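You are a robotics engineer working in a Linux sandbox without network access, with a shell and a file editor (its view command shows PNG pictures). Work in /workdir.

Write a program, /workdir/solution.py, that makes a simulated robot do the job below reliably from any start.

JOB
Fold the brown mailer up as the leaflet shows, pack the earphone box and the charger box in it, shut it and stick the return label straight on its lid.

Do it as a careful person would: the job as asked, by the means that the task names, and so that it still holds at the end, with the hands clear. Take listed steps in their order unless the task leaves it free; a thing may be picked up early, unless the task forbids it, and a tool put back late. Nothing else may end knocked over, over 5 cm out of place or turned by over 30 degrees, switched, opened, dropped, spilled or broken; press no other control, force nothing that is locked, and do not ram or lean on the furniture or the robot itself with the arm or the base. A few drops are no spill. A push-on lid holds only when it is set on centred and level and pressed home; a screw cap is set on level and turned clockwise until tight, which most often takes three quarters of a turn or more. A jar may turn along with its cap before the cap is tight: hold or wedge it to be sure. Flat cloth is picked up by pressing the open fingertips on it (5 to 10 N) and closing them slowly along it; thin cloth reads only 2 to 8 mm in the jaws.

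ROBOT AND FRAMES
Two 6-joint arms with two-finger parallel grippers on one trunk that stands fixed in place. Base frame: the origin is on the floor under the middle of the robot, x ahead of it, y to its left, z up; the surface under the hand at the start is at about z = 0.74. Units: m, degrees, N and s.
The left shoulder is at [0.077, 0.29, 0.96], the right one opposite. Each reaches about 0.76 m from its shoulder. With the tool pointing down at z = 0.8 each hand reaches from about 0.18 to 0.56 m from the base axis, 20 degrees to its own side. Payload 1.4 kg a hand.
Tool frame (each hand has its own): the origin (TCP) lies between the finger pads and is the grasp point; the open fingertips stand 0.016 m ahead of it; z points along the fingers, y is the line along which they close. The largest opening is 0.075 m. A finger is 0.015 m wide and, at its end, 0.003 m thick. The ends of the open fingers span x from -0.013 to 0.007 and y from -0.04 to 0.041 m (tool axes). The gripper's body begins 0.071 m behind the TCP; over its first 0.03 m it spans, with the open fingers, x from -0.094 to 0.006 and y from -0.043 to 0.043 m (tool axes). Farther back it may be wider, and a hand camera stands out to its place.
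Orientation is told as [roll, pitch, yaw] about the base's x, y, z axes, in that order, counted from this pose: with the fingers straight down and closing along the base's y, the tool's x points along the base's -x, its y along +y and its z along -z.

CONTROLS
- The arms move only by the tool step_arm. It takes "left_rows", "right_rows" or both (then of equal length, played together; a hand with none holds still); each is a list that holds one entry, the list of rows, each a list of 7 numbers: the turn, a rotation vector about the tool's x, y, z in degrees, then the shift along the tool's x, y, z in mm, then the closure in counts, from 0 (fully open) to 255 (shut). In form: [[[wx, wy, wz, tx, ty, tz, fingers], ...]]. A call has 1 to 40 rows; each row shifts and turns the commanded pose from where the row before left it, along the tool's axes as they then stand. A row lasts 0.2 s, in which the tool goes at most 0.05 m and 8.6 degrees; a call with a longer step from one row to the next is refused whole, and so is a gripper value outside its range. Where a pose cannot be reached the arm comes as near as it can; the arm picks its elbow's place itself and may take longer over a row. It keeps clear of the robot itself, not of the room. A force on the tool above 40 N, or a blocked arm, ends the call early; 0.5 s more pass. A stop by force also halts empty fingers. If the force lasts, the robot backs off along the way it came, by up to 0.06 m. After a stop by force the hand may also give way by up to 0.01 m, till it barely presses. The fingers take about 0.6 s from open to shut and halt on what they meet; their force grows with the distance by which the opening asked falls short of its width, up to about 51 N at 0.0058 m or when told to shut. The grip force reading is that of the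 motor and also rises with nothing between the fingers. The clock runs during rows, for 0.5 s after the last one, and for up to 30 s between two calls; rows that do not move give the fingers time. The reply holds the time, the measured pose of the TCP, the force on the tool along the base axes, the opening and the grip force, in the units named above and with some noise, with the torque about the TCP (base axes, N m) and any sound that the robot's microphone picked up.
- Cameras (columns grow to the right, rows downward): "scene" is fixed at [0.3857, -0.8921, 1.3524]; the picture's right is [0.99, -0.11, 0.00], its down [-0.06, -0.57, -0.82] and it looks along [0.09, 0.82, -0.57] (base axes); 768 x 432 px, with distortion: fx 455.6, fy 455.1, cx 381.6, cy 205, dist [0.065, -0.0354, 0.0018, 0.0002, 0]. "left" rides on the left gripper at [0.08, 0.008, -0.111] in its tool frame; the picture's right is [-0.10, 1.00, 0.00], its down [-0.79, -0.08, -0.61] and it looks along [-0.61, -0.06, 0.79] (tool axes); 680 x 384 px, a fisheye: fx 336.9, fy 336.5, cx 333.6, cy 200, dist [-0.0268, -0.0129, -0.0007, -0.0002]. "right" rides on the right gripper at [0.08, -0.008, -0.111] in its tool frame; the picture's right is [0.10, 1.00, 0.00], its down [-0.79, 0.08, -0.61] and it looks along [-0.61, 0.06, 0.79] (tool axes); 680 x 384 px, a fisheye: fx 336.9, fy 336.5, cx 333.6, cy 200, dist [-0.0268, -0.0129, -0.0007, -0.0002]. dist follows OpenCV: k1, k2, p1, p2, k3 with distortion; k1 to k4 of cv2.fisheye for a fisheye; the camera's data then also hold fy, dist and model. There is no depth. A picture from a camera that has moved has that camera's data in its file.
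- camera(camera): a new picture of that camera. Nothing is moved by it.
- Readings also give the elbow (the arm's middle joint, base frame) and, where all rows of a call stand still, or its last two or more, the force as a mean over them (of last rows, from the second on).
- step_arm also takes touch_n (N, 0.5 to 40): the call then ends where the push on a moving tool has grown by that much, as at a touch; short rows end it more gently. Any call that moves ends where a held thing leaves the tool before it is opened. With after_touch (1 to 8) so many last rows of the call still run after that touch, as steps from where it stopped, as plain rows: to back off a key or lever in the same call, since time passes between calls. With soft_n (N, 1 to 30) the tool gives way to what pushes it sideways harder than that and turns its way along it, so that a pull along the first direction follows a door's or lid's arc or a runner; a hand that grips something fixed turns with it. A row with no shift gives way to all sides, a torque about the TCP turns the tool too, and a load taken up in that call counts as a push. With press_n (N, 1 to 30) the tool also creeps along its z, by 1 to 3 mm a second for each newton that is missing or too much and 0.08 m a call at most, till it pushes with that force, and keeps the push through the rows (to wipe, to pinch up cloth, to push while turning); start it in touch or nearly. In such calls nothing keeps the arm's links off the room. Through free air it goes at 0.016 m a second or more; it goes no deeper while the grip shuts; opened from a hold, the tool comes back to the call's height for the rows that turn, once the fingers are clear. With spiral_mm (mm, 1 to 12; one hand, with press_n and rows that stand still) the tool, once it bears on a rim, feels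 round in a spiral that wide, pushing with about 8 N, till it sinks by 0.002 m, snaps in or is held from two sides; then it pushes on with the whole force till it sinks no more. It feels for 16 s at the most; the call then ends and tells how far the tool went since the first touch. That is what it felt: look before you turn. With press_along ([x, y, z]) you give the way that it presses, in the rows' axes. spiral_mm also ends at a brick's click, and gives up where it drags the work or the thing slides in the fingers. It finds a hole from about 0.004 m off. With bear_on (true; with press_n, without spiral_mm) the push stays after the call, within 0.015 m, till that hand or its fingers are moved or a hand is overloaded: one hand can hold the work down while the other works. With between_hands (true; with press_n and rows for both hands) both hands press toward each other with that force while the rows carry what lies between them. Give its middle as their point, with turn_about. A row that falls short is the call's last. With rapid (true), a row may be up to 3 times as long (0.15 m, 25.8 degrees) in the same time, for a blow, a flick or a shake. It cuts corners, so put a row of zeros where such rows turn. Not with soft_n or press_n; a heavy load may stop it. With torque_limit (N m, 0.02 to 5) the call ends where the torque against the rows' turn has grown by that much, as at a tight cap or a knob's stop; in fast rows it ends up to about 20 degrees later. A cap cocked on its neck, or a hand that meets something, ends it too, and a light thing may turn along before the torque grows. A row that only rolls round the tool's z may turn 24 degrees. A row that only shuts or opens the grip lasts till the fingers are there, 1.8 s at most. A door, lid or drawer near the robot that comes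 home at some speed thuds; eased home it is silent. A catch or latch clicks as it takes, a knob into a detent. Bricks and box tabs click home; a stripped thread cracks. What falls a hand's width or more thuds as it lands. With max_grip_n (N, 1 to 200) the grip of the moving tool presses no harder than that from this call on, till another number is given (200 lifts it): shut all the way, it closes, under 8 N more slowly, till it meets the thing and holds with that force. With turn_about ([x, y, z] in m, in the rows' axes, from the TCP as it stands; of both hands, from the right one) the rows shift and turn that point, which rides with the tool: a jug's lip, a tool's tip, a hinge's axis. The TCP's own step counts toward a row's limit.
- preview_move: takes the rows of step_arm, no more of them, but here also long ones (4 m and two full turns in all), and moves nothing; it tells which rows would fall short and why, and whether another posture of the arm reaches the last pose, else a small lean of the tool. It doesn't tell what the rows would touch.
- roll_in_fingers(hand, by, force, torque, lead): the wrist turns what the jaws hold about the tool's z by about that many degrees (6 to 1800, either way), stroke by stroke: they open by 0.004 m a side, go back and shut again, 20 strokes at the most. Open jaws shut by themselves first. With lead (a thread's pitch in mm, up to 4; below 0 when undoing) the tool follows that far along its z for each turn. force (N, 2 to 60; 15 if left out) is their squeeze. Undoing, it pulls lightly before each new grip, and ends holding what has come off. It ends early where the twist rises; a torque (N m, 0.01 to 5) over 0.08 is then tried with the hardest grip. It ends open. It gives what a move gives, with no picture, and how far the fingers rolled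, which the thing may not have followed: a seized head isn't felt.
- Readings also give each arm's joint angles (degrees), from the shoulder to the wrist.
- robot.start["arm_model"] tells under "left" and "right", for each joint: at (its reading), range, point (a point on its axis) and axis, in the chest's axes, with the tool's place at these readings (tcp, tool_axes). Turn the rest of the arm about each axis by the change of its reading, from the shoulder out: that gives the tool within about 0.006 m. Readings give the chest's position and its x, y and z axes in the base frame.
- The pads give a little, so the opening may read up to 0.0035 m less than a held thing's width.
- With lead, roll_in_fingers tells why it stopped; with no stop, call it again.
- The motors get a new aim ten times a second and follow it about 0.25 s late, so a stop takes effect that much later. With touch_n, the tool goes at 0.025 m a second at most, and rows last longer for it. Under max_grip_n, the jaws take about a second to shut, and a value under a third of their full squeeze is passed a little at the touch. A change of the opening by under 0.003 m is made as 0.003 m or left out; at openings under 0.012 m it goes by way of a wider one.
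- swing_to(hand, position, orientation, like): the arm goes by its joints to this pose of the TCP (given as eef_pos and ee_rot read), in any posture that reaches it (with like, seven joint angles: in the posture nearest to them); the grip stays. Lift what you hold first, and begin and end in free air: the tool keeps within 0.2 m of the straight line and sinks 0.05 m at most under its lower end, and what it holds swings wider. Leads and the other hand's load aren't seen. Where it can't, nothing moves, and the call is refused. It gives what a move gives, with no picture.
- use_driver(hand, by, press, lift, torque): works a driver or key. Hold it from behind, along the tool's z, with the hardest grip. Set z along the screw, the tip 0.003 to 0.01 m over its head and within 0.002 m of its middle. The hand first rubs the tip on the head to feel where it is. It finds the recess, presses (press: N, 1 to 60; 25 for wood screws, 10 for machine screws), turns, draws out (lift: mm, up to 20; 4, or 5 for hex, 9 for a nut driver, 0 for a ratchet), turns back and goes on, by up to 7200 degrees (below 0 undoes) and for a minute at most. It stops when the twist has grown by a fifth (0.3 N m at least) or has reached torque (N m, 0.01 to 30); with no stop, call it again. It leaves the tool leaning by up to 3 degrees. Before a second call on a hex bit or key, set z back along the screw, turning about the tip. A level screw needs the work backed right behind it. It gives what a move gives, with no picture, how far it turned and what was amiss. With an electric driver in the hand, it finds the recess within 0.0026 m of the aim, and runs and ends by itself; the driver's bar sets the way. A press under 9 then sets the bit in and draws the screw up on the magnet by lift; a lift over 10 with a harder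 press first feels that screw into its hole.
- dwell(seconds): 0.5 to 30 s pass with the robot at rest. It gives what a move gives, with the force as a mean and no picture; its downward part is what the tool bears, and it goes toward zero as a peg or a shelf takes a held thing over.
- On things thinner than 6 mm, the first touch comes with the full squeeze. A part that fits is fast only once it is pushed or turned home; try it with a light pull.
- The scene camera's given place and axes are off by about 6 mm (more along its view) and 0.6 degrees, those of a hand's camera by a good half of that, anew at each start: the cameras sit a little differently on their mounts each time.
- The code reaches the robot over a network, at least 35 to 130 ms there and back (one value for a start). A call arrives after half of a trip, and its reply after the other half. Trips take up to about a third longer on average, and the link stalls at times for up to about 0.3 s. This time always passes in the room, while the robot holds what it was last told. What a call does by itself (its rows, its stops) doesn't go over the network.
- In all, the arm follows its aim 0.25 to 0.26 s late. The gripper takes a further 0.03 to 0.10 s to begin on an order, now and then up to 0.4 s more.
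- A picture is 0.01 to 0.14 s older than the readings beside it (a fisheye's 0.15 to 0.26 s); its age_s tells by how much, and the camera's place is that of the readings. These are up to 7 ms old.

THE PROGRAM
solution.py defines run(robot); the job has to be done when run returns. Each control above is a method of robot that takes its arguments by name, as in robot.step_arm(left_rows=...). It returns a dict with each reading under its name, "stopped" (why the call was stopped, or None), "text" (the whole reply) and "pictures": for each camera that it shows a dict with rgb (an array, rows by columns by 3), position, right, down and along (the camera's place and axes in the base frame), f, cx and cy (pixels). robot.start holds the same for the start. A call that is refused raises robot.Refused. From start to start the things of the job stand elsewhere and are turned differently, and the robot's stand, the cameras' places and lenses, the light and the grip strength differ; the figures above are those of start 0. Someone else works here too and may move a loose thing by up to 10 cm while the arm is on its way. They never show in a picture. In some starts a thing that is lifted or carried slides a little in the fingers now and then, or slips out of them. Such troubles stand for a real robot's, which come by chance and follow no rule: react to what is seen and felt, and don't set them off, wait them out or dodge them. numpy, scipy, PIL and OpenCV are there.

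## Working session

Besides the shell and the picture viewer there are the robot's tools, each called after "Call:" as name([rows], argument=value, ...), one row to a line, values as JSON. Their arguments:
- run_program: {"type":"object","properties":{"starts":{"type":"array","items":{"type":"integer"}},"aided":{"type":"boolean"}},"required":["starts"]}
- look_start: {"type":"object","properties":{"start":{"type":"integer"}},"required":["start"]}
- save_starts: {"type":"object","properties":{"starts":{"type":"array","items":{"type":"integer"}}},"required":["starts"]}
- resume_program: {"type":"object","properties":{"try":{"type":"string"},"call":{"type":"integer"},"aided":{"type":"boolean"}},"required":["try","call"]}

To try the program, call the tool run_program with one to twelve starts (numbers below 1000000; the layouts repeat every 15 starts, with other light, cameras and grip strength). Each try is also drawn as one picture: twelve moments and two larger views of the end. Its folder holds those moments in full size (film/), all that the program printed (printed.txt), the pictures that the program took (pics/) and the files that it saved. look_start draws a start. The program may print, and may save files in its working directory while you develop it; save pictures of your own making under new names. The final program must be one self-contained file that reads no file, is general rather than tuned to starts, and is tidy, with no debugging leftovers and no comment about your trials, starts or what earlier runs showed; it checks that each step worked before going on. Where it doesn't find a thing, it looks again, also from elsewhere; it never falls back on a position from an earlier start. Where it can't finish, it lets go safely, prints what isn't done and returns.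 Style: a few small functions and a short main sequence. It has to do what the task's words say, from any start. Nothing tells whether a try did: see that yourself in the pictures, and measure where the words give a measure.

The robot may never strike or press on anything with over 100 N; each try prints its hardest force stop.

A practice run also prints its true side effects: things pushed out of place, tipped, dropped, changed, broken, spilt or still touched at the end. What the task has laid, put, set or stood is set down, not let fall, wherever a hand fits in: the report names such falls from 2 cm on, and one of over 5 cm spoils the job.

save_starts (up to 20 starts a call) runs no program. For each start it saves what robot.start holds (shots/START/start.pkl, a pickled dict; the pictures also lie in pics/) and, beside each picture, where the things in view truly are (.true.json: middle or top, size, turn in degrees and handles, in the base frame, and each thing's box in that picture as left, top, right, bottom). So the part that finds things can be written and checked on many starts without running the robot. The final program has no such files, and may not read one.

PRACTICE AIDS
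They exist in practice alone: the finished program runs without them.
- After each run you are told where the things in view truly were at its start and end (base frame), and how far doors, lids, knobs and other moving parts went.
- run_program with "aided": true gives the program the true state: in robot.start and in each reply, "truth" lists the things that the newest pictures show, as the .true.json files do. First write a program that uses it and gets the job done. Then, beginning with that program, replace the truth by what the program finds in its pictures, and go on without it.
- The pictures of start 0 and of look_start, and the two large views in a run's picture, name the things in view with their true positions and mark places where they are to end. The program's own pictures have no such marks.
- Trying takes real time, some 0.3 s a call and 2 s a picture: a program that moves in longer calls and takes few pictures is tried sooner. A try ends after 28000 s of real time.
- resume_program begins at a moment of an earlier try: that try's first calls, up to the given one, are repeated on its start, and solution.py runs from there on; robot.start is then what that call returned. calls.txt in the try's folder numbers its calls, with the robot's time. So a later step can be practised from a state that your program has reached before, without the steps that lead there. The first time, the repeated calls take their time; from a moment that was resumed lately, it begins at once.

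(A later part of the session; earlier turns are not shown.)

Call:
run_program(starts=[210,211,212,214,216,218,219], aided=true)

```text
start 210: the program ran to its end; ended at 785 s after 561 calls; force stops 0; side effects: none; picture: runs/077_start210/film.png
truly, at the start (base frame, m): brown mailer middle [0.408, -0.189, 0.741], turned -163.0 degrees; earphone box middle [0.379, 0.149, 0.749], turned -128.0 degrees; brown mailer inside top [0.41, -0.192, 0.743], turned -163.0 degrees; charger box middle [0.389, 0.008, 0.75], turned 146.0 degrees; return label middle [0.587, 0.131, 0.815], turned -89.0 degrees; brown mailer right outer wall middle [0.287, -0.226, 0.741], turned to -0.0 degrees (shut 90.0, open 0.0); brown mailer right wall top middle [0.252, -0.236, 0.741], turned to -0.0 degrees (shut 90.0, open 0.0); brown mailer right back ear middle [0.324, -0.307, 0.741], turned to 0.0 degrees (shut 90.0, open 0.0); brown mailer right front ear middle [0.273, -0.137, 0.741], turned to -0.0 degrees (shut 90.0, open 0.0); brown mailer right inner wall middle [0.217, -0.247, 0.741], turned to -0.0 degrees (shut 90.0, open 0.0); brown mailer back wall middle [0.435, -0.275, 0.741], turned to -0.0 degrees (shut 90.0, open 0.0); brown mailer front wall middle [0.382, -0.103, 0.741], turned to 0.0 degrees (shut 90.0, open 0.0); brown mailer right lid wing middle [0.358, -0.39, 0.741], turned to 0.0 degrees (shut 90.0, open 0.0); brown mailer lid middle [0.46, -0.359, 0.741], turned to -0.0 degrees (shut 90.0, open 0.0); brown mailer left outer wall middle [0.53, -0.152, 0.741], turned to -0.0 degrees (shut 90.0, open 0.0); brown mailer left back ear middle [0.544, -0.24, 0.741], turned to 0.0 degrees (shut 90.0, open 0.0)
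truly, at the end (base frame, m): brown mailer middle [0.439, -0.084, 0.741], turned -149.0 degrees; earphone box middle [0.422, -0.104, 0.752], turned -57.0 degrees; charger box middle [0.451, -0.075, 0.764], turned 124.0 degrees; return label middle [0.587, 0.131, 0.815], turned -89.0 degrees; brown mailer right lid wing middle [0.376, -0.187, 0.863], turned to 0.0 degrees (shut 90.0, open 0.0); brown mailer tuck flap middle [0.467, -0.132, 0.948], turned to -0.9 degrees (shut 90.0, open 0.0); brown mailer right wall top middle [0.362, -0.131, 0.809], turned to 80.8 degrees (shut 90.0, open 0.0); brown mailer lid middle [0.468, -0.132, 0.863], turned to 0.1 degrees (shut 90.0, open 0.0); brown mailer right outer wall middle [0.359, -0.132, 0.775], turned to 89.7 degrees (shut 90.0, open 0.0); brown mailer back wall middle [0.468, -0.132, 0.775], turned to 90.3 degrees (shut 90.0, open 0.0); orange day flag middle [0.632, 0.355, 0.77], turned -90.0 degrees; green day flag middle [0.632, 0.293, 0.77], turned -90.0 degrees; purple day flag middle [0.632, 0.417, 0.77], turned -90.0 degrees; brown mailer left lid wing middle [0.559, -0.077, 0.863], turned to -1.0 degrees (shut 90.0, open 0.0); brown mailer front wall middle [0.41, -0.036, 0.775], turned to 90.0 degrees (shut 90.0, open 0.0); brown mailer left wall top middle [0.516, -0.038, 0.809], turned to 80.5 degrees (shut 90.0, open 0.0)
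truly, parts that move: brown mailer right outer wall turns from 90 (shut) to 0 (open) degrees: -0 at the start, -0.1 to 90.4 on the way, 89.7 at the end; brown mailer right wall top turns from 90 (shut) to 0 (open) degrees: -0 at the start, -0.2 to 98.7 on the way, 80.8 at the end; brown mailer right back ear turns from 90 (shut) to 0 (open) degrees: 0 at the start, -17.6 to 154.3 on the way, 89.5 at the end; brown mailer right front ear turns from 90 (shut) to 0 (open) degrees: -0 at the start, -35.9 to 172 on the way, 89.5 at the end; brown mailer right inner wall turns from 90 (shut) to 0 (open) degrees: -0 at the start, -0 to 104.4 on the way, 98.5 at the end; brown mailer back wall turns from 90 (shut) to 0 (open) degrees: -0 at the start, -0.1 to 145.4 on the way, 90.3 at the end; brown mailer front wall turns from 90 (shut) to 0 (open) degrees: 0 at the start, 0 to 151.4 on the way, 90 at the end; brown mailer right lid wing turns from 90 (shut) to 0 (open) degrees: 0 at the start, -1.7 to 1.4 on the way, 0 at the end
gave up: fold the flap a place is out of reach

start 211: the program ran to its end; ended at 723 s after 544 calls; force stops 0; side effects: none; picture: runs/077_start211/film.png
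truly, at the start (base frame, m): brown mailer middle [0.421, -0.155, 0.741], turned -119.0 degrees; earphone box middle [0.441, 0.123, 0.749], turned 139.0 degrees; brown mailer inside top [0.424, -0.157, 0.743], turned -119.0 degrees; charger box middle [0.536, 0.212, 0.75], turned 85.0 degrees; return label middle [0.625, 0.112, 0.815], turned -64.0 degrees; brown mailer front wall middle [0.343, -0.112, 0.741], turned to 0.0 degrees (shut 90.0, open 0.0); brown mailer right front ear middle [0.288, -0.213, 0.741], turned to -0.0 degrees (shut 90.0, open 0.0); brown mailer right outer wall middle [0.359, -0.266, 0.741], turned to -0.0 degrees (shut 90.0, open 0.0); brown mailer right wall top middle [0.341, -0.299, 0.741], turned to 0.0 degrees (shut 90.0, open 0.0); brown mailer back wall middle [0.5, -0.199, 0.741], turned to -0.0 degrees (shut 90.0, open 0.0); brown mailer right back ear middle [0.442, -0.299, 0.741], turned to 0.0 degrees (shut 90.0, open 0.0); brown mailer left front ear middle [0.399, -0.012, 0.741], turned to -0.0 degrees (shut 90.0, open 0.0); brown mailer right inner wall middle [0.324, -0.33, 0.741], turned to 0.0 degrees (shut 90.0, open 0.0); brown mailer left outer wall middle [0.483, -0.044, 0.741], turned to -0.0 degrees (shut 90.0, open 0.0); brown mailer left back ear middle [0.554, -0.098, 0.741], turned to 0.0 degrees (shut 90.0, open 0.0); brown mailer left wall top middle [0.501, -0.012, 0.741], turned to 0.0 degrees (shut 90.0, open 0.0)
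truly, at the end (base frame, m): brown mailer middle [0.414, -0.092, 0.741], turned -104.0 degrees; earphone box middle [0.404, -0.122, 0.752], turned 166.0 degrees; charger box middle [0.433, -0.065, 0.753], turned 167.0 degrees; return label middle [0.625, 0.112, 0.815], turned -64.0 degrees; brown mailer right wall top middle [0.393, -0.18, 0.809], turned to 81.6 degrees (shut 90.0, open 0.0); brown mailer right lid wing middle [0.394, -0.166, 0.824], turned to 102.9 degrees (shut 90.0, open 0.0); brown mailer right outer wall middle [0.392, -0.183, 0.775], turned to 89.7 degrees (shut 90.0, open 0.0); brown mailer right inner wall middle [0.394, -0.176, 0.777], turned to 97.7 degrees (shut 90.0, open 0.0); brown mailer tuck flap middle [0.357, -0.078, 0.869], turned to 54.1 degrees (shut 90.0, open 0.0); brown mailer lid middle [0.426, -0.095, 0.843], turned to 50.1 degrees (shut 90.0, open 0.0); brown mailer front wall middle [0.36, -0.079, 0.775], turned to 91.0 degrees (shut 90.0, open 0.0); brown mailer back wall middle [0.469, -0.105, 0.775], turned to 91.0 degrees (shut 90.0, open 0.0); brown mailer left wall top middle [0.436, -0.004, 0.809], turned to 81.2 degrees (shut 90.0, open 0.0); brown mailer left lid wing middle [0.43, -0.016, 0.824], turned to 99.5 degrees (shut 90.0, open 0.0); brown mailer left outer wall middle [0.437, -0.001, 0.775], turned to 89.7 degrees (shut 90.0, open 0.0); green day flag middle [0.682, 0.393, 0.77], turned -90.0 degrees
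truly, parts that move: brown mailer front wall turns from 90 (shut) to 0 (open) degrees: 0 at the start, -0.2 to 151.2 on the way, 91 at the end; brown mailer right front ear turns from 90 (shut) to 0 (open) degrees: -0 at the start, -35.6 to 172 on the way, 89.5 at the end; brown mailer right outer wall turns from 90 (shut) to 0 (open) degrees: -0 at the start, -0.1 to 90.4 on the way, 89.7 at the end; brown mailer right wall top turns from 90 (shut) to 0 (open) degrees: 0 at the start, 0 to 99.6 on the way, 81.6 at the end; brown mailer back wall turns from 90 (shut) to 0 (open) degrees: -0 at the start, -0 to 145.1 on the way, 91 at the end; brown mailer right back ear turns from 90 (shut) to 0 (open) degrees: 0 at the start, -17.2 to 161 on the way, 89.5 at the end; brown mailer left front ear turns from 90 (shut) to 0 (open) degrees: -0 at the start, -35.6 to 164.7 on the way, 89.5 at the end; brown mailer right inner wall turns from 90 (shut) to 0 (open) degrees: 0 at the start, 0 to 103.7 on the way, 97.7 at the end
gave up: shut the lid the lid does not stay shut

start 212: the program ran to its end; ended at 643 s after 448 calls; force stops 0; side effects: none; picture: runs/077_start212/film.png
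truly, at the start (base frame, m): brown mailer middle [0.477, -0.172, 0.741], turned -176.0 degrees; earphone box middle [0.359, 0.197, 0.749], turned 2.0 degrees; brown mailer inside top [0.477, -0.176, 0.743], turned -176.0 degrees; charger box middle [0.368, 0.036, 0.75], turned 29.0 degrees; return label middle [0.52, 0.122, 0.815], turned -121.0 degrees; brown mailer right wall top middle [0.313, -0.185, 0.741], turned to -0.0 degrees (shut 90.0, open 0.0); brown mailer right front ear middle [0.355, -0.093, 0.741], turned to -0.0 degrees (shut 90.0, open 0.0); brown mailer right inner wall middle [0.277, -0.187, 0.741], turned to -0.0 degrees (shut 90.0, open 0.0); brown mailer right outer wall middle [0.35, -0.182, 0.741], turned to -0.0 degrees (shut 90.0, open 0.0); brown mailer right back ear middle [0.368, -0.269, 0.741], turned to 0.0 degrees (shut 90.0, open 0.0); label feeder middle [0.555, 0.101, 0.777], turned -121.0 degrees; brown mailer front wall middle [0.47, -0.083, 0.741], turned to 0.0 degrees (shut 90.0, open 0.0); brown mailer back wall middle [0.483, -0.262, 0.741], turned to -0.0 degrees (shut 90.0, open 0.0); brown mailer right lid wing middle [0.383, -0.358, 0.741], turned to 0.0 degrees (shut 90.0, open 0.0); brown mailer left front ear middle [0.585, -0.075, 0.741], turned to -0.0 degrees (shut 90.0, open 0.0); brown mailer lid middle [0.49, -0.35, 0.741], turned to -0.0 degrees (shut 90.0, open 0.0)
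truly, at the end (base frame, m): brown mailer middle [0.319, -0.197, 0.741], turned -109.0 degrees; earphone box middle [0.368, -0.044, 0.749], turned -6.0 degrees; brown mailer inside top [0.323, -0.198, 0.743], turned -109.0 degrees; charger box middle [0.378, 0.015, 0.75], turned 174.0 degrees; return label middle [0.52, 0.122, 0.815], turned -121.0 degrees; brown mailer right lid wing middle [0.339, -0.317, 0.863], turned to 0.2 degrees (shut 90.0, open 0.0); brown mailer tuck flap middle [0.376, -0.216, 0.948], turned to 0.1 degrees (shut 90.0, open 0.0); brown mailer right wall top middle [0.289, -0.282, 0.809], turned to 80.9 degrees (shut 90.0, open 0.0); brown mailer lid middle [0.374, -0.216, 0.863], turned to -0.6 degrees (shut 90.0, open 0.0); brown mailer right outer wall middle [0.288, -0.285, 0.775], turned to 89.6 degrees (shut 90.0, open 0.0); brown mailer right inner wall middle [0.291, -0.278, 0.777], turned to 98.4 degrees (shut 90.0, open 0.0); brown mailer back wall middle [0.373, -0.215, 0.775], turned to 89.4 degrees (shut 90.0, open 0.0); brown mailer front wall middle [0.265, -0.178, 0.775], turned to 89.3 degrees (shut 90.0, open 0.0); brown mailer left lid wing middle [0.41, -0.115, 0.863], turned to -1.0 degrees (shut 90.0, open 0.0); brown mailer left wall top middle [0.349, -0.111, 0.809], turned to 81.2 degrees (shut 90.0, open 0.0); brown mailer left inner wall middle [0.348, -0.115, 0.777], turned to 98.2 degrees (shut 90.0, open 0.0)
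truly, parts that move: brown mailer right wall top turns from 90 (shut) to 0 (open) degrees: -0 at the start, -0.2 to 99.4 on the way, 80.9 at the end; brown mailer right front ear turns from 90 (shut) to 0 (open) degrees: -0 at the start, -55.1 to 169.4 on the way, 89.5 at the end; brown mailer right inner wall turns from 90 (shut) to 0 (open) degrees: -0 at the start, -0 to 103.2 on the way, 98.4 at the end; brown mailer right outer wall turns from 90 (shut) to 0 (open) degrees: -0 at the start, -0.1 to 90.4 on the way, 89.6 at the end; brown mailer right back ear turns from 90 (shut) to 0 (open) degrees: 0 at the start, -17.1 to 163.9 on the way, 89.5 at the end; brown mailer front wall turns from 90 (shut) to 0 (open) degrees: 0 at the start, -0.1 to 157.3 on the way, 89.3 at the end; brown mailer back wall turns from 90 (shut) to 0 (open) degrees: -0 at the start, -0 to 145 on the way, 89.4 at the end; brown mailer right lid wing turns from 90 (shut) to 0 (open) degrees: 0 at the start, 0 to 1.4 on the way, 0.2 at the end
gave up: fold the flap the mailer is not to be seen

start 214: the program ran to its end; ended at 166 s after 133 calls; force stops 0; side effects: none; picture: runs/077_start214/film.png
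truly, at the start (base frame, m): brown mailer middle [0.382, -0.039, 0.741], turned -83.0 degrees; earphone box middle [0.484, 0.298, 0.749], turned 139.0 degrees; brown mailer inside top [0.386, -0.039, 0.743], turned -83.0 degrees; charger box middle [0.584, 0.174, 0.75], turned -110.0 degrees; return label middle [0.66, 0.264, 0.815], turned -93.0 degrees; brown mailer front wall middle [0.293, -0.05, 0.741], turned to -0.0 degrees (shut 90.0, open 0.0); brown mailer right front ear middle [0.307, -0.164, 0.741], turned to -0.0 degrees (shut 90.0, open 0.0); brown mailer right outer wall middle [0.396, -0.166, 0.741], turned to -0.0 degrees (shut 90.0, open 0.0); brown mailer right wall top middle [0.4, -0.202, 0.741], turned to 0.0 degrees (shut 90.0, open 0.0); brown mailer back wall middle [0.471, -0.029, 0.741], turned to -0.0 degrees (shut 90.0, open 0.0); brown mailer left front ear middle [0.28, 0.065, 0.741], turned to -0.0 degrees (shut 90.0, open 0.0); brown mailer right back ear middle [0.483, -0.144, 0.741], turned to 0.0 degrees (shut 90.0, open 0.0); brown mailer right inner wall middle [0.405, -0.238, 0.741], turned to 0.0 degrees (shut 90.0, open 0.0); brown mailer left outer wall middle [0.367, 0.087, 0.741], turned to -0.0 degrees (shut 90.0, open 0.0); brown mailer left inner wall middle [0.359, 0.159, 0.741], turned to 0.0 degrees (shut 90.0, open 0.0); brown mailer left wall top middle [0.363, 0.123, 0.741], turned to 0.0 degrees (shut 90.0, open 0.0)
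truly, at the end (base frame, m): brown mailer middle [0.382, -0.039, 0.741], turned -83.0 degrees; earphone box middle [0.484, 0.298, 0.749], turned 139.0 degrees; brown mailer inside top [0.386, -0.039, 0.743], turned -83.0 degrees; charger box middle [0.584, 0.174, 0.75], turned -110.0 degrees; return label middle [0.66, 0.264, 0.815], turned -93.0 degrees; brown mailer right inner wall middle [0.405, -0.238, 0.741], turned to 0.0 degrees (shut 90.0, open 0.0); brown mailer right wall top middle [0.4, -0.202, 0.741], turned to 0.0 degrees (shut 90.0, open 0.0); brown mailer right front ear middle [0.307, -0.164, 0.741], turned to -0.0 degrees (shut 90.0, open 0.0); brown mailer right outer wall middle [0.396, -0.166, 0.741], turned to -0.0 degrees (shut 90.0, open 0.0); brown mailer left inner wall middle [0.359, 0.159, 0.741], turned to 0.0 degrees (shut 90.0, open 0.0); brown mailer left wall top middle [0.363, 0.123, 0.741], turned to 0.0 degrees (shut 90.0, open 0.0); brown mailer right back ear middle [0.483, -0.144, 0.741], turned to 0.0 degrees (shut 90.0, open 0.0); brown mailer left outer wall middle [0.367, 0.087, 0.741], turned to -0.0 degrees (shut 90.0, open 0.0); brown mailer left front ear middle [0.28, 0.065, 0.741], turned to -0.0 degrees (shut 90.0, open 0.0); brown mailer front wall middle [0.293, -0.05, 0.741], turned to -0.0 degrees (shut 90.0, open 0.0); brown mailer left back ear middle [0.457, 0.085, 0.741], turned to 0.0 degrees (shut 90.0, open 0.0)
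truly, parts that move: brown mailer front wall turns from 90 (shut) to 0 (open) degrees: -0 at the start, -0 to -0 on the way, -0 at the end; brown mailer right front ear turns from 90 (shut) to 0 (open) degrees: -0 at the start, -0 to -0 on the way, -0 at the end; brown mailer right outer wall turns from 90 (shut) to 0 (open) degrees: -0 at the start, -0 to -0 on the way, -0 at the end; brown mailer right wall top turns from 90 (shut) to 0 (open) degrees: 0 at the start, 0 to 0 on the way, 0 at the end; brown mailer back wall turns from 90 (shut) to 0 (open) degrees: -0 at the start, -0 to -0 on the way, -0 at the end; brown mailer left front ear turns from 90 (shut) to 0 (open) degrees: -0 at the start, -0 to -0 on the way, -0 at the end; brown mailer right back ear turns from 90 (shut) to 0 (open) degrees: 0 at the start, 0 to 0 on the way, 0 at the end; brown mailer right inner wall turns from 90 (shut) to 0 (open) degrees: 0 at the start, 0 to 0 on the way, 0 at the end
gave up: find the other things the label is not to be seen

start 216: the program ran to its end; ended at 426 s after 269 calls; force stops 0; side effects: none; picture: runs/077_start216/film.png
truly, at the start (base frame, m): brown mailer middle [0.508, -0.089, 0.741], turned 97.0 degrees; earphone box middle [0.27, 0.118, 0.749], turned -70.0 degrees; brown mailer inside top [0.504, -0.089, 0.743], turned 97.0 degrees; charger box middle [0.336, 0.248, 0.75], turned 39.0 degrees; return label middle [0.543, 0.187, 0.815], turned -68.0 degrees; brown mailer tuck flap middle [0.247, -0.119, 0.741], turned to -0.0 degrees (shut 90.0, open 0.0); brown mailer lid middle [0.331, -0.109, 0.741], turned to -0.0 degrees (shut 90.0, open 0.0); brown mailer right lid wing middle [0.318, -0.003, 0.741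], turned to 0.0 degrees (shut 90.0, open 0.0); brown mailer right inner wall middle [0.485, 0.11, 0.741], turned to 0.0 degrees (shut 90.0, open 0.0); brown mailer left lid wing middle [0.343, -0.215, 0.741], turned to 0.0 degrees (shut 90.0, open 0.0); brown mailer back wall middle [0.418, -0.099, 0.741], turned to -0.0 degrees (shut 90.0, open 0.0); brown mailer right wall top middle [0.489, 0.074, 0.741], turned to 0.0 degrees (shut 90.0, open 0.0); brown mailer right back ear middle [0.407, 0.015, 0.741], turned to 0.0 degrees (shut 90.0, open 0.0); label feeder middle [0.581, 0.202, 0.777], turned -68.0 degrees; brown mailer right outer wall middle [0.493, 0.037, 0.741], turned to -0.0 degrees (shut 90.0, open 0.0); brown mailer left back ear middle [0.433, -0.213, 0.741], turned to 0.0 degrees (shut 90.0, open 0.0)
truly, at the end (base frame, m): brown mailer middle [0.369, -0.211, 0.742], turned -90.0 degrees; earphone box middle [0.431, 0.265, 0.749], turned 1.0 degrees; brown mailer inside top [0.373, -0.211, 0.743], turned -90.0 degrees; charger box middle [0.336, 0.248, 0.75], turned 39.0 degrees; return label middle [0.543, 0.187, 0.815], turned -68.0 degrees; brown mailer right inner wall middle [0.369, -0.411, 0.742], turned to -0.0 degrees (shut 90.0, open 0.0); brown mailer right wall top middle [0.369, -0.375, 0.742], turned to -0.0 degrees (shut 90.0, open 0.0); brown mailer right outer wall middle [0.369, -0.338, 0.742], turned to 0.3 degrees (shut 90.0, open 0.0); brown mailer right front ear middle [0.28, -0.326, 0.742], turned to 0.5 degrees (shut 90.0, open 0.0); brown mailer right back ear middle [0.456, -0.326, 0.751], turned to 0.2 degrees (shut 90.0, open 0.0); green day flag middle [0.582, 0.393, 0.77], turned -90.0 degrees; brown mailer right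 lid wing middle [0.543, -0.318, 0.776], turned to 0.2 degrees (shut 90.0, open 0.0); orange day flag middle [0.582, 0.455, 0.77], turned -90.0 degrees; label feeder middle [0.581, 0.202, 0.777], turned -68.0 degrees; brown mailer front wall middle [0.279, -0.211, 0.742], turned to 0.0 degrees (shut 90.0, open 0.0); brown mailer back wall middle [0.458, -0.211, 0.751], turned to 16.6 degrees (shut 90.0, open 0.0)
truly, parts that move: brown mailer tuck flap turns from 90 (shut) to 0 (open) degrees: -0 at the start, -0 to 0.2 on the way, 0 at the end; brown mailer lid turns from 90 (shut) to 0 (open) degrees: -0 at the start, -0.1 to -0 on the way, -0.1 at the end; brown mailer right lid wing turns from 90 (shut) to 0 (open) degrees: 0 at the start, 0 to 0.2 on the way, 0.2 at the end; brown mailer right inner wall turns from 90 (shut) to 0 (open) degrees: 0 at the start, 0 to 0.2 on the way, -0 at the end; brown mailer left lid wing turns from 90 (shut) to 0 (open) degrees: 0 at the start, 0 to 0.2 on the way, 0.2 at the end; brown mailer back wall turns from 90 (shut) to 0 (open) degrees: -0 at the start, -0 to 47.9 on the way, 16.6 at the end; brown mailer right wall top turns from 90 (shut) to 0 (open) degrees: 0 at the start, -0.2 to 0.2 on the way, -0 at the end; brown mailer right back ear turns from 90 (shut) to 0 (open) degrees: 0 at the start, 0 to 6.9 on the way, 0.2 at the end
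gave up: crease the front wall the front wall does not come up

start 218: the program ran to its end; ended at 344 s after 238 calls; force stops 0; side effects: none; picture: runs/077_start218/film.png
truly, at the start (base frame, m): brown mailer middle [0.346, -0.119, 0.741], turned -91.0 degrees; earphone box middle [0.285, 0.273, 0.749], turned 2.0 degrees; brown mailer inside top [0.35, -0.119, 0.743], turned -91.0 degrees; charger box middle [0.406, 0.283, 0.75], turned -30.0 degrees; return label middle [0.547, 0.166, 0.815], turned -59.0 degrees; brown mailer front wall middle [0.256, -0.118, 0.741], turned to 0.0 degrees (shut 90.0, open 0.0); brown mailer left front ear middle [0.259, -0.003, 0.741], turned to -0.0 degrees (shut 90.0, open 0.0); brown mailer left inner wall middle [0.348, 0.081, 0.741], turned to 0.0 degrees (shut 90.0, open 0.0); brown mailer left outer wall middle [0.347, 0.008, 0.741], turned to -0.0 degrees (shut 90.0, open 0.0); brown mailer left wall top middle [0.348, 0.045, 0.741], turned to 0.0 degrees (shut 90.0, open 0.0); label feeder middle [0.582, 0.187, 0.777], turned -59.0 degrees; brown mailer right front ear middle [0.257, -0.233, 0.741], turned to -0.0 degrees (shut 90.0, open 0.0); brown mailer back wall middle [0.436, -0.12, 0.741], turned to -0.0 degrees (shut 90.0, open 0.0); brown mailer right outer wall middle [0.345, -0.246, 0.741], turned to -0.0 degrees (shut 90.0, open 0.0); brown mailer left back ear middle [0.436, -0.005, 0.741], turned to 0.0 degrees (shut 90.0, open 0.0); brown mailer right wall top middle [0.345, -0.283, 0.741], turned to 0.0 degrees (shut 90.0, open 0.0)
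truly, at the end (base frame, m): brown mailer middle [0.345, -0.184, 0.742], turned -92.0 degrees; earphone box middle [0.285, 0.273, 0.749], turned 2.0 degrees; brown mailer inside top [0.349, -0.184, 0.743], turned -92.0 degrees; charger box middle [0.406, 0.283, 0.75], turned -30.0 degrees; return label middle [0.547, 0.166, 0.815], turned -59.0 degrees; brown mailer right inner wall middle [0.338, -0.384, 0.742], turned to -0.1 degrees (shut 90.0, open 0.0); brown mailer right wall top middle [0.339, -0.348, 0.742], turned to -0.1 degrees (shut 90.0, open 0.0); brown mailer right outer wall middle [0.341, -0.311, 0.742], turned to 0.2 degrees (shut 90.0, open 0.0); brown mailer right front ear middle [0.252, -0.296, 0.743], turned to 0.6 degrees (shut 90.0, open 0.0); brown mailer right back ear middle [0.428, -0.302, 0.75], turned to 0.7 degrees (shut 90.0, open 0.0); brown mailer right lid wing middle [0.515, -0.297, 0.774], turned to 0.0 degrees (shut 90.0, open 0.0); green day flag middle [0.582, 0.443, 0.77], turned -90.0 degrees; label feeder middle [0.582, 0.187, 0.777], turned -59.0 degrees; brown mailer front wall middle [0.255, -0.181, 0.742], turned to 0.0 degrees (shut 90.0, open 0.0); brown mailer back wall middle [0.434, -0.187, 0.751], turned to 16.0 degrees (shut 90.0, open 0.0); orange day flag middle [0.582, 0.505, 0.77], turned -90.0 degrees
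truly, parts that move: brown mailer front wall turns from 90 (shut) to 0 (open) degrees: 0 at the start, 0 to 0.1 on the way, 0 at the end; brown mailer left front ear turns from 90 (shut) to 0 (open) degrees: -0 at the start, -0 to 0.1 on the way, 0.1 at the end; brown mailer left inner wall turns from 90 (shut) to 0 (open) degrees: 0 at the start, 0 to 0.6 on the way, 0.4 at the end; brown mailer left outer wall turns from 90 (shut) to 0 (open) degrees: -0 at the start, -0.3 to -0 on the way, 0 at the end; brown mailer left wall top turns from 90 (shut) to 0 (open) degrees: 0 at the start, -0.5 to 0 on the way, -0.5 at the end; brown mailer right front ear turns from 90 (shut) to 0 (open) degrees: -0 at the start, -0 to 0.6 on the way, 0.6 at the end; brown mailer back wall turns from 90 (shut) to 0 (open) degrees: -0 at the start, -0 to 48.9 on the way, 16 at the end; brown mailer right outer wall turns from 90 (shut) to 0 (open) degrees: -0 at the start, -0 to 0.8 on the way, 0.2 at the end
gave up: crease the front wall the front wall does not come up

start 219: the program ran to its end; ended at 385 s after 282 calls; force stops 0; side effects: none; picture: runs/077_start219/film.png
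truly, at the start (base frame, m): brown mailer middle [0.342, -0.126, 0.741], turned -66.0 degrees; earphone box middle [0.225, 0.214, 0.749], turned -97.0 degrees; brown mailer inside top [0.345, -0.124, 0.743], turned -66.0 degrees; charger box middle [0.411, 0.144, 0.75], turned -121.0 degrees; return label middle [0.518, 0.157, 0.815], turned -102.0 degrees; brown mailer left inner wall middle [0.259, 0.056, 0.741], turned to 0.0 degrees (shut 90.0, open 0.0); brown mailer left back ear middle [0.375, 0.015, 0.741], turned to 0.0 degrees (shut 90.0, open 0.0); brown mailer left lid wing middle [0.46, 0.045, 0.741], turned to 0.0 degrees (shut 90.0, open 0.0); brown mailer left wall top middle [0.274, 0.023, 0.741], turned to 0.0 degrees (shut 90.0, open 0.0); label feeder middle [0.558, 0.148, 0.777], turned -102.0 degrees; brown mailer left front ear middle [0.213, -0.058, 0.741], turned to -0.0 degrees (shut 90.0, open 0.0); brown mailer front wall middle [0.26, -0.163, 0.741], turned to 0.0 degrees (shut 90.0, open 0.0); brown mailer left outer wall middle [0.289, -0.01, 0.741], turned to -0.0 degrees (shut 90.0, open 0.0); green day flag middle [0.532, 0.343, 0.77], turned -90.0 degrees; brown mailer back wall middle [0.424, -0.089, 0.741], turned to -0.0 degrees (shut 90.0, open 0.0); brown mailer right front ear middle [0.308, -0.267, 0.741], turned to -0.0 degrees (shut 90.0, open 0.0)
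truly, at the end (base frame, m): brown mailer middle [0.333, -0.199, 0.742], turned -91.0 degrees; earphone box middle [0.225, 0.214, 0.749], turned -97.0 degrees; brown mailer inside top [0.337, -0.199, 0.743], turned -91.0 degrees; charger box middle [0.325, 0.162, 0.75], turned -120.0 degrees; return label middle [0.465, 0.167, 0.74], turned -102.0 degrees; brown mailer right inner wall middle [0.33, -0.399, 0.742], turned to 0.1 degrees (shut 90.0, open 0.0); brown mailer right wall top middle [0.33, -0.363, 0.742], turned to 0.1 degrees (shut 90.0, open 0.0); brown mailer right outer wall middle [0.331, -0.326, 0.742], turned to 0.1 degrees (shut 90.0, open 0.0); brown mailer right front ear middle [0.242, -0.313, 0.742], turned to 0.1 degrees (shut 90.0, open 0.0); brown mailer right back ear middle [0.418, -0.315, 0.751], turned to 0.4 degrees (shut 90.0, open 0.0); green day flag middle [0.532, 0.343, 0.77], turned -90.0 degrees; orange day flag middle [0.532, 0.405, 0.77], turned -90.0 degrees; brown mailer right lid wing middle [0.505, -0.308, 0.776], turned to 0.0 degrees (shut 90.0, open 0.0); purple day flag middle [0.532, 0.467, 0.77], turned -90.0 degrees; flag stand middle [0.572, 0.405, 0.751], turned -90.0 degrees; brown mailer front wall middle [0.243, -0.198, 0.742], turned to 0.0 degrees (shut 90.0, open 0.0)
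truly, parts that move: brown mailer left inner wall turns from 90 (shut) to 0 (open) degrees: 0 at the start, 0 to 0.6 on the way, 0.4 at the end; brown mailer left back ear turns from 90 (shut) to 0 (open) degrees: 0 at the start, 0 to 0.1 on the way, 0.1 at the end; brown mailer left lid wing turns from 90 (shut) to 0 (open) degrees: 0 at the start, 0 to 0 on the way, 0 at the end; brown mailer left wall top turns from 90 (shut) to 0 (open) degrees: 0 at the start, -0.5 to 0.7 on the way, -0.4 at the end; brown mailer left front ear turns from 90 (shut) to 0 (open) degrees: -0 at the start, -0 to 0.2 on the way, 0.1 at the end; brown mailer front wall turns from 90 (shut) to 0 (open) degrees: 0 at the start, 0 to 0.2 on the way, 0 at the end; brown mailer left outer wall turns from 90 (shut) to 0 (open) degrees: -0 at the start, -0.6 to -0 on the way, 0 at the end; brown mailer back wall turns from 90 (shut) to 0 (open) degrees: -0 at the start, -0 to 47.5 on the way, 16.8 at the end
gave up: crease the front wall the front wall does not come up
```

```bash
cd /workdir; cat > sm.sh <<'E'
# summary of a run's logs
for d in runs/$1_*; do echo "$d: $(grep -c . $d/log.txt) lines, last done: $(grep DONE $d/log.txt | tail -1 | cut -c9-70)"; grep "FAILED\|Traceback\|Error" $d/log.txt | cut -c1-170; done
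E
sh sm.sh 077
```

```text
runs/077_start210: 244 lines, last done: pack the charger box (cpu 3) resume at 529 t 745.2
!! FAILED 419 the earphone box could not be taken ['pack:331', 'require:85']
!! FAILED 539 a place is out of reach ['fold_flap:373', 'hold_lid:360', 'go:142', 'move:37', 'move:125']
!! FAILED 550 a place is out of reach ['fold_flap:373', 'hold_lid:359', 'sight:225', 'go:142', 'move:37', 'move:125']
runs/077_start211: 215 lines, last done: fold the wings (cpu 2) resume at 463 t 629.3
!! FAILED 126 a move was stopped ['pry:63', 'go:142', 'move:37', 'move:132']
!! FAILED 495 the lid does not stay shut ['shut_lid:457', 'require:85']
!! FAILED 533 the lid does not stay shut ['shut_lid:457', 'require:85']
runs/077_start212: 184 lines, last done: pack the charger box (cpu 2) resume at 410 t 591.9
!! FAILED 423 the lid is not held ['fold_flap:373', 'hold_lid:362', 'require:85']
!! FAILED 437 the mailer is not to be seen ['fold_flap:373', 'hold_lid:359', 'sight:228', 'require:85']
runs/077_start214: 11 lines, last done: find the blank (cpu 8) resume at 59 t 77.1
!! FAILED 85 the label is not to be seen ['survey:78', 'require:85']
!! FAILED 122 the label is not to be seen ['survey:78', 'require:85']
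runs/077_start216: 106 lines, last done: crease the back wall (cpu 1) resume at 155 t 246.8
!! FAILED 196 the front wall does not come up ['pry:71']
!! FAILED 258 the front wall does not come up ['pry:71']
runs/077_start218: 87 lines, last done: crease the back wall (cpu 1) resume at 116 t 163.1
!! FAILED 162 the front wall does not come up ['pry:71']
!! FAILED 227 the front wall does not come up ['pry:71']
runs/077_start219: 164 lines, last done: crease the back wall (cpu 2) resume at 153 t 233.5
!! FAILED 204 a move was stopped ['pry:61', 'go:142', 'move:37', 'move:132']
!! FAILED 271 the front wall does not come up ['pry:71']
```

```bash
cd /workdir
for s in 216 218 219; do echo $s; grep -A40 "DONE crease the back" runs/077_start$s/log.txt | grep -v "^look" | head -14 | cut -c1-190; done; echo 210; grep "dip\|^edge\|^top" runs/077_start21[012]/log.txt | cut -c14-150
```

```text
216
== DONE crease the back wall (cpu 1) resume at 155 t 246.8
  165 dip 3.0 on edge -1.06 [  46.5 -129.6   -0.2] [ 46.8 -63.1   1.5] [-0.2 -2.6 22.6]
  166 dip 3.5 on edge -1.09 [  45.9 -130.8   -1.2] [ 46.1 -64.3   1.4] [ 0.8 -0.3 22.9]
  167 dip 4.0 on edge -0.10 [  45.9 -131.7   -1.6] [ 46.  -65.3   1.2] [ 2.3  2.3 21.1]
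  168 dip 3.8 on edge -0.24 [  45.6 -130.2   -1.2] [ 45.8 -63.8   1.7] [ 1.6  0.6 19.1]
edge     169 r tip [  45.6 -124.7   -1.1] goal [  45.  -119.3   -1.2] F [ 0.8 -0.7 19.1] op 59.4
  179 dip 3.0 on edge -1.02 [  44.2 -128.5   -0.3] [ 44.5 -62.    1.7] [-1.  -0.5 21.3]
  180 dip 3.5 on edge -1.02 [  44.2 -129.7   -0.8] [ 44.4 -63.2   1.5] [ 0.  -1.  21.3]
  181 dip 3.9 on edge -0.16 [  43.5 -130.2   -1.3] [ 43.6 -63.7   1.4] [ 1.1  2.3 19.5]
edge     182 r tip [  42.9 -125.1   -1.1] goal [  45.  -119.    -1.3] F [ 1.6  1.2 18.4] op 58.8
  192 dip 3.0 on edge -1.16 [  43.5 -129.8   -0.3] [ 43.7 -63.3   1.3] [-1.  -2.7 23.6]
  193 dip 3.6 on edge -1.09 [  42.9 -130.9   -1.1] [ 43.1 -64.5   1.5] [-0.8 -1.1 22.7]
  194 dip 4.1 on edge -0.45 [  43.1 -131.    -1.2] [ 43.5 -64.6   1.6] [-0.2  2.  20.5]
edge     195 r tip [  42.5 -125.5   -1.3] goal [  45.  -118.6   -1.4] F [-0.1  1.2 20.6] op 58.1
218
== DONE crease the back wall (cpu 1) resume at 116 t 163.1
  126 dip 3.0 on edge -1.19 [  45.8 -129.1   -0.3] [ 46.1 -62.6   1.5] [ 0.5 -2.7 21.4]
  127 dip 3.6 on edge -1.22 [  45.1 -129.8   -1.2] [ 45.4 -63.4   1.3] [-0.6 -1.1 24.2]
  128 dip 4.2 on edge -0.40 [  44.9 -129.9   -1.3] [ 45.1 -63.4   1.5] [-0.1  1.3 21.5]
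edge     129 r tip [  44.9 -125.2   -1.3] goal [  45.  -118.6   -1.6] F [ 0.9 -1.5 21. ] op 58.0
  139 dip 3.0 on edge -1.26 [  44.4 -129.8   -0.1] [ 44.4 -63.3   1.2] [-0.  -3.8 23.4]
  140 dip 3.6 on edge -1.15 [  43.9 -130.    -1.2] [ 43.9 -63.6   1.4] [ 0.2 -1.8 23.1]
  141 dip 4.2 on edge -0.04 [  43.8 -130.1   -1.3] [ 43.9 -63.6   1.6] [ 0.5  2.3 20. ]
  142 dip 3.9 on edge -0.33 [  44.1 -129.9   -1.4] [ 44.2 -63.4   1.5] [ 1.1 -0.8 20.5]
edge     143 r tip [  44.2 -123.3   -1.4] goal [  45.  -118.7   -1.3] F [ 1.5 -1.8 19.6] op 58.1
  153 dip 3.0 on edge -1.23 [  43.9 -128.4   -0.4] [ 44.2 -61.9   1.5] [ 0.1 -3.1 24.1]
  154 dip 3.6 on edge -0.63 [  43.4 -128.9   -1.1] [ 43.4 -62.4   1.7] [ 0.4  0.5 23.3]
edge     155 r tip [  43.5 -125.9   -1.1] goal [  45.  -120.8   -1.1] F [ 0.5 -0.1 23.5] op 62.3
top      156 r tip [ 44.1 -76.8  15.6] goal [ 44.9 -86.9  34.8] F [ 3.1 -1.5 13.1] op 22.0
219
== DONE crease the back wall (cpu 2) resume at 153 t 233.5
  NOTE 163 243.6 ["right hand out of reach, approached as far as the arm can: row 5 (row 5: the arm would meet the robot's body; short by 0.004 m and 1.0 degrees)"]
  163 dip 3.0 on edge -1.17 [  47.3 -129.9   -0.2] [ 47.2 -63.4   1.4] [ 0.3 -3.1 22.9]
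  NOTE 164 244.4 ["right hand out of reach, approached as far as the arm can: row 1 (row 1: the arm would meet the robot's body; short by 0.014 m and 2.0 degrees)"]
  164 dip 3.6 on edge -1.13 [  47.3 -129.9   -0.2] [ 47.2 -63.4   1.4] [ 0.  -4.  21.9]
  NOTE 165 245.3 ["right hand out of reach, approached as far as the arm can: row 1 (row 1: the arm would meet the robot's body; short by 0.021 m and 3.0 degrees)"]
  165 dip 4.1 on edge -1.14 [  47.3 -129.8   -0.2] [ 47.2 -63.3   1.4] [ 0.9 -3.1 22.9]
  NOTE 166 246.2 ["right hand out of reach, approached as far as the arm can: row 1 (row 1: the arm would meet the robot's body; short by 0.018 m and 2.0 degrees)"]
  166 dip 4.7 on edge -1.16 [  47.3 -129.8   -0.2] [ 47.2 -63.3   1.4] [ 0.4 -3.4 21.5]
  NOTE 167 247.0 ["right hand out of reach, approached as far as the arm can: row 1 (row 1: the arm would meet the robot's body; short by 0.019 m and 2.0 degrees)"]
  167 dip 5.3 on edge -1.19 [  47.3 -129.8   -0.2] [ 47.2 -63.3   1.4] [ 0.7 -4.9 22.4]
  NOTE 168 247.9 ["right hand out of reach, approached as far as the arm can: row 1 (row 1: the arm would meet the robot's body; short by 0.033 m and 4.0 degrees)"]
  168 dip 5.8 on edge -1.17 [  47.3 -129.8   -0.2] [ 47.2 -63.3   1.4] [ 0.2 -4.5 22.6]
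  NOTE 169 248.8 ["right hand out of reach, approached as far as the arm can: row 1 (row 1: the arm would meet the robot's body; short by 0.03 m and 3.0 degrees)"]
210
t210/log.txt:  145 dip 3.0 on edge -0.93 [110.2 121.8  -3.7] [110.5  57.9  -1.2] [-0.3  3.7 23.3]
t210/log.txt:  146 dip 3.4 on edge 0.35 [110.4 122.4  -4.5] [110.5  58.4  -1.4] [-0.7 -5.6 24.5]
t210/log.txt:  147 dip 2.8 on edge -0.98 [110.8 122.1  -3.8] [111.   58.2  -1.1] [-0.3  1.9 23.6]
t210/log.txt:  148 dip 3.3 on edge 0.02 [110.5 122.3  -4.4] [110.7  58.3  -1.3] [ 0.6 -2.5 24.4]
t210/log.txt:  149 dip 2.9 on edge -1.01 [110.6 121.5  -4.3] [110.8  57.6  -1.4] [-0.4  2.6 23.9]
t210/log.txt:  150 dip 3.4 on edge 0.69 [110.7 122.4  -4.6] [110.9  58.5  -1.4] [-0.5 -4.5 24.2]
t210/log.txt:edge     151 r tip [110.4 121.5  -4.5] goal [111.  118.6  -0.7] F [-0.3 -1.9 24.8] op 60.5
t210/log.txt:top      152 r tip [109.4  97.4  42. ] goal [111.   99.1  48.9] F [ 0.4  2.6 16. ] op 59.8
t210/log.txt:  167 dip 3.0 on edge -1.07 [  45.4 -127.5   -2.2] [ 45.6 -61.   -0.5] [-0.4 -1.7 19.9]
t210/log.txt:  168 dip 3.5 on edge -1.03 [  45.3 -128.6   -3.1] [ 45.3 -62.1  -0.6] [ 0.7  0.5 20.2]
t210/log.txt:  169 dip 4.0 on edge -0.92 [  44.2 -128.6   -3.9] [ 44.1 -62.2  -0.5] [ 0.9  0.8 18.3]
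t210/log.txt:  170 dip 4.4 on edge -0.86 [  44.1 -128.6   -3.9] [ 44.  -62.2  -0.5] [ 0.9  1.  18. ]
t210/log.txt:  171 dip 4.7 on edge -0.89 [  44.2 -128.4   -4.7] [ 44.2 -62.   -0.5] [ 0.8  0.6 17.7]
t210/log.txt:  172 dip 5.1 on edge -0.93 [  44.4 -129.1   -4.9] [ 44.5 -62.7  -0.4] [-0.1  1.4 18. ]
t210/log.txt:edge     173 r tip [  44.2 -125.9   -5.1] goal [  45.  -120.9   -2.7] F [ 0.6  1.1 16.4] op 62.9
t210/log.txt:top      174 r tip [  46.2 -101.    42. ] goal [  45.  -102.4   48. ] F [ 1.9 -2.  16.4] op 62.6
t211/log.txt:  118 dip 3.0 on edge -0.94 [108.5 123.1  -3.6] [108.8  59.1  -1.2] [ 0.5  2.  22.8]
t211/log.txt:  119 dip 3.4 on edge 0.14 [109.1 123.2  -4.1] [109.4  59.3  -1.3] [-1.  -4.3 23.6]
t211/log.txt:  120 dip 3.0 on edge -0.85 [109.3 123.2  -3.6] [109.5  59.3  -1. ] [-0.7  0.4 22.4]
t211/log.txt:  121 dip 3.3 on edge 0.47 [109.3 123.2  -4.1] [109.4  59.2  -1.1] [-1.1 -4.5 23.8]
t211/log.txt:  122 dip 2.7 on edge -0.96 [109.  123.1  -3.1] [109.1  59.1  -1.1] [-0.4  1.2 22.6]
t211/log.txt:  123 dip 3.1 on edge 0.06 [108.9 123.1  -4.3] [109.1  59.2  -1.5] [-0.6 -2.9 24. ]
t211/log.txt:edge     124 r tip [109.1 122.2  -4.2] goal [111.  118.4  -0.4] F [-0.6 -2.9 24.2] op 60.0
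t211/log.txt:  152 dip 3.0 on edge -0.79 [108.5 123.   -4.1] [108.7  59.   -1.5] [ 0.7  2.  22.9]
t211/log.txt:  153 dip 3.3 on edge 0.15 [108.7 123.1  -4.5] [108.9  59.1  -1.7] [ 0.6 -3.2 23.7]
t211/log.txt:  154 dip 2.9 on edge -0.96 [108.2 123.   -3.9] [108.6  59.1  -1.5] [ 0.4  0.7 22.7]
t211/log.txt:  155 dip 3.3 on edge 0.27 [108.5 123.1  -4.6] [108.7  59.1  -1.8] [ 1.3 -4.  24.3]
t211/log.txt:  156 dip 2.8 on edge -0.97 [108.1 122.9  -3.9] [108.5  58.9  -1.6] [ 1.1  1.8 23.6]
t211/log.txt:  157 dip 3.2 on edge 0.24 [108.3 123.1  -4.6] [108.7  59.1  -1.8] [ 1.2 -3.9 23.8]
t211/log.txt:edge     158 r tip [108.2 121.6  -4.5] goal [111.  118.6  -0.5] F [ 1.1 -3.4 23.6] op 60.3
t211/log.txt:top      159 r tip [108.2  96.6  42.6] goal [110.9  99.1  48.8] F [ 0.5  1.1 15.3] op 59.7
t211/log.txt:  174 dip 3.0 on edge -0.98 [  44.7 -128.3   -0.7] [ 44.9 -61.9   1.1] [-0.6 -0.9 21.4]
t211/log.txt:  175 dip 3.4 on edge -1.03 [  43.9 -128.9   -1.4] [ 43.9 -62.4   1.2] [ 0.1 -0.4 21.2]
t211/log.txt:  176 dip 3.9 on edge -0.92 [  44.1 -129.    -2.1] [ 44.2 -62.5   1.4] [ 0.4  0.1 16.7]
t211/log.txt:  177 dip 4.3 on edge -0.89 [  44.3 -129.    -2.3] [ 44.3 -62.6   1.4] [ 0.2  0.  16.9]
t211/log.txt:  178 dip 4.7 on edge -0.73 [  43.5 -129.4   -2.4] [ 43.6 -63.    1.3] [ 1.   0.9 16.1]
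t211/log.txt:  179 dip 4.9 on edge -0.95 [  43.3 -129.1   -3.4] [ 43.6 -62.8   1.2] [ 1.4  0.1 18.5]
t211/log.txt:edge     180 r tip [  43.3 -125.3   -3.4] goal [  45.  -120.3   -2.5] F [ 1.3  0.2 16.4] op 61.5
t211/log.txt:top      181 r tip [  45.9 -100.1   43.9] goal [  45.  -101.7   47.6] F [ 1.6 -1.9 16.5] op 61.2
t212/log.txt:  161 dip 3.0 on edge -0.45 [106.9 121.   -4.4] [107.3  57.1  -1.5] [ 0.4  1.  23.5]
t212/log.txt:edge     162 r tip [106.8 120.7  -4.3] goal [111.  120.1  -0.3] F [ 1.3  1.1 22.5] op 63.3
t212/log.txt:top      163 r tip [108.3  96.   42.6] goal [110.9  99.4  48.7] F [-0.8  0.5 17. ] op 60.0
t212/log.txt:  178 dip 3.0 on edge -0.78 [  45.9 -129.3   -1.8] [ 45.9 -62.8  -0.3] [-0.5  0.6 16.3]
t212/log.txt:  179 dip 3.3 on edge -0.92 [  45.3 -129.8   -2.5] [ 45.  -63.4  -0.5] [-0.4  0.5 18.2]
t212/log.txt:  180 dip 3.7 on edge -0.85 [  44.9 -129.8   -3.1] [ 44.8 -63.3  -0.3] [-0.5  1.2 16.6]
t212/log.txt:  181 dip 4.0 on edge -0.74 [  44.6 -129.8   -3.8] [ 44.5 -63.3  -0.3] [-0.   2.4 15.3]
t212/log.txt:  182 dip 4.3 on edge -0.72 [  44.4 -130.1   -4.1] [ 44.4 -63.7  -0.4] [ 2.1  1.7 15.4]
t212/log.txt:  183 dip 4.5 on edge -0.73 [  44.5 -130.2   -4.2] [ 44.5 -63.8  -0.4] [ 0.5  1.3 14.6]
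t212/log.txt:edge     184 r tip [  44.5 -125.7   -4.3] goal [  45.  -119.8   -2. ] F [ 0.7  1.2 12.2] op 60.5
t212/log.txt:  194 dip 3.0 on edge -0.90 [  43.9 -128.6   -1.8] [ 43.8 -62.2  -0.2] [ 0.8 -0.6 18.3]
t212/log.txt:  195 dip 3.4 on edge -0.95 [  43.6 -130.    -2.3] [ 43.4 -63.5  -0.1] [-0.   0.4 19. ]
t212/log.txt:  196 dip 3.8 on edge -0.79 [  43.3 -129.4   -2.9] [ 43.3 -63.    0.2] [-0.9  0.3 16.4]
t212/log.txt:  197 dip 4.1 on edge -0.88 [  43.4 -129.3   -3.1] [ 43.5 -62.9   0.2] [-0.   0.4 17.8]
t212/log.txt:  198 dip 4.4 on edge -0.88 [  43.2 -129.6   -3.8] [ 43.1 -63.2   0.1] [ 0.4  0.1 16.1]
t212/log.txt:  199 dip 4.8 on edge -0.93 [  43.2 -129.6   -3.8] [ 43.1 -63.2   0.1] [-0.8  1.3 16. ]
t212/log.txt:edge     200 r tip [  42.6 -125.6   -4.3] goal [  45.  -120.4   -2.4] F [ 0.5  2.4 15.3] op 61.7
t212/log.txt:top      201 r tip [  45.5 -100.9   42.3] goal [  45.  -101.8   47.8] F [ 1.8 -1.5 15.3] op 61.5
```

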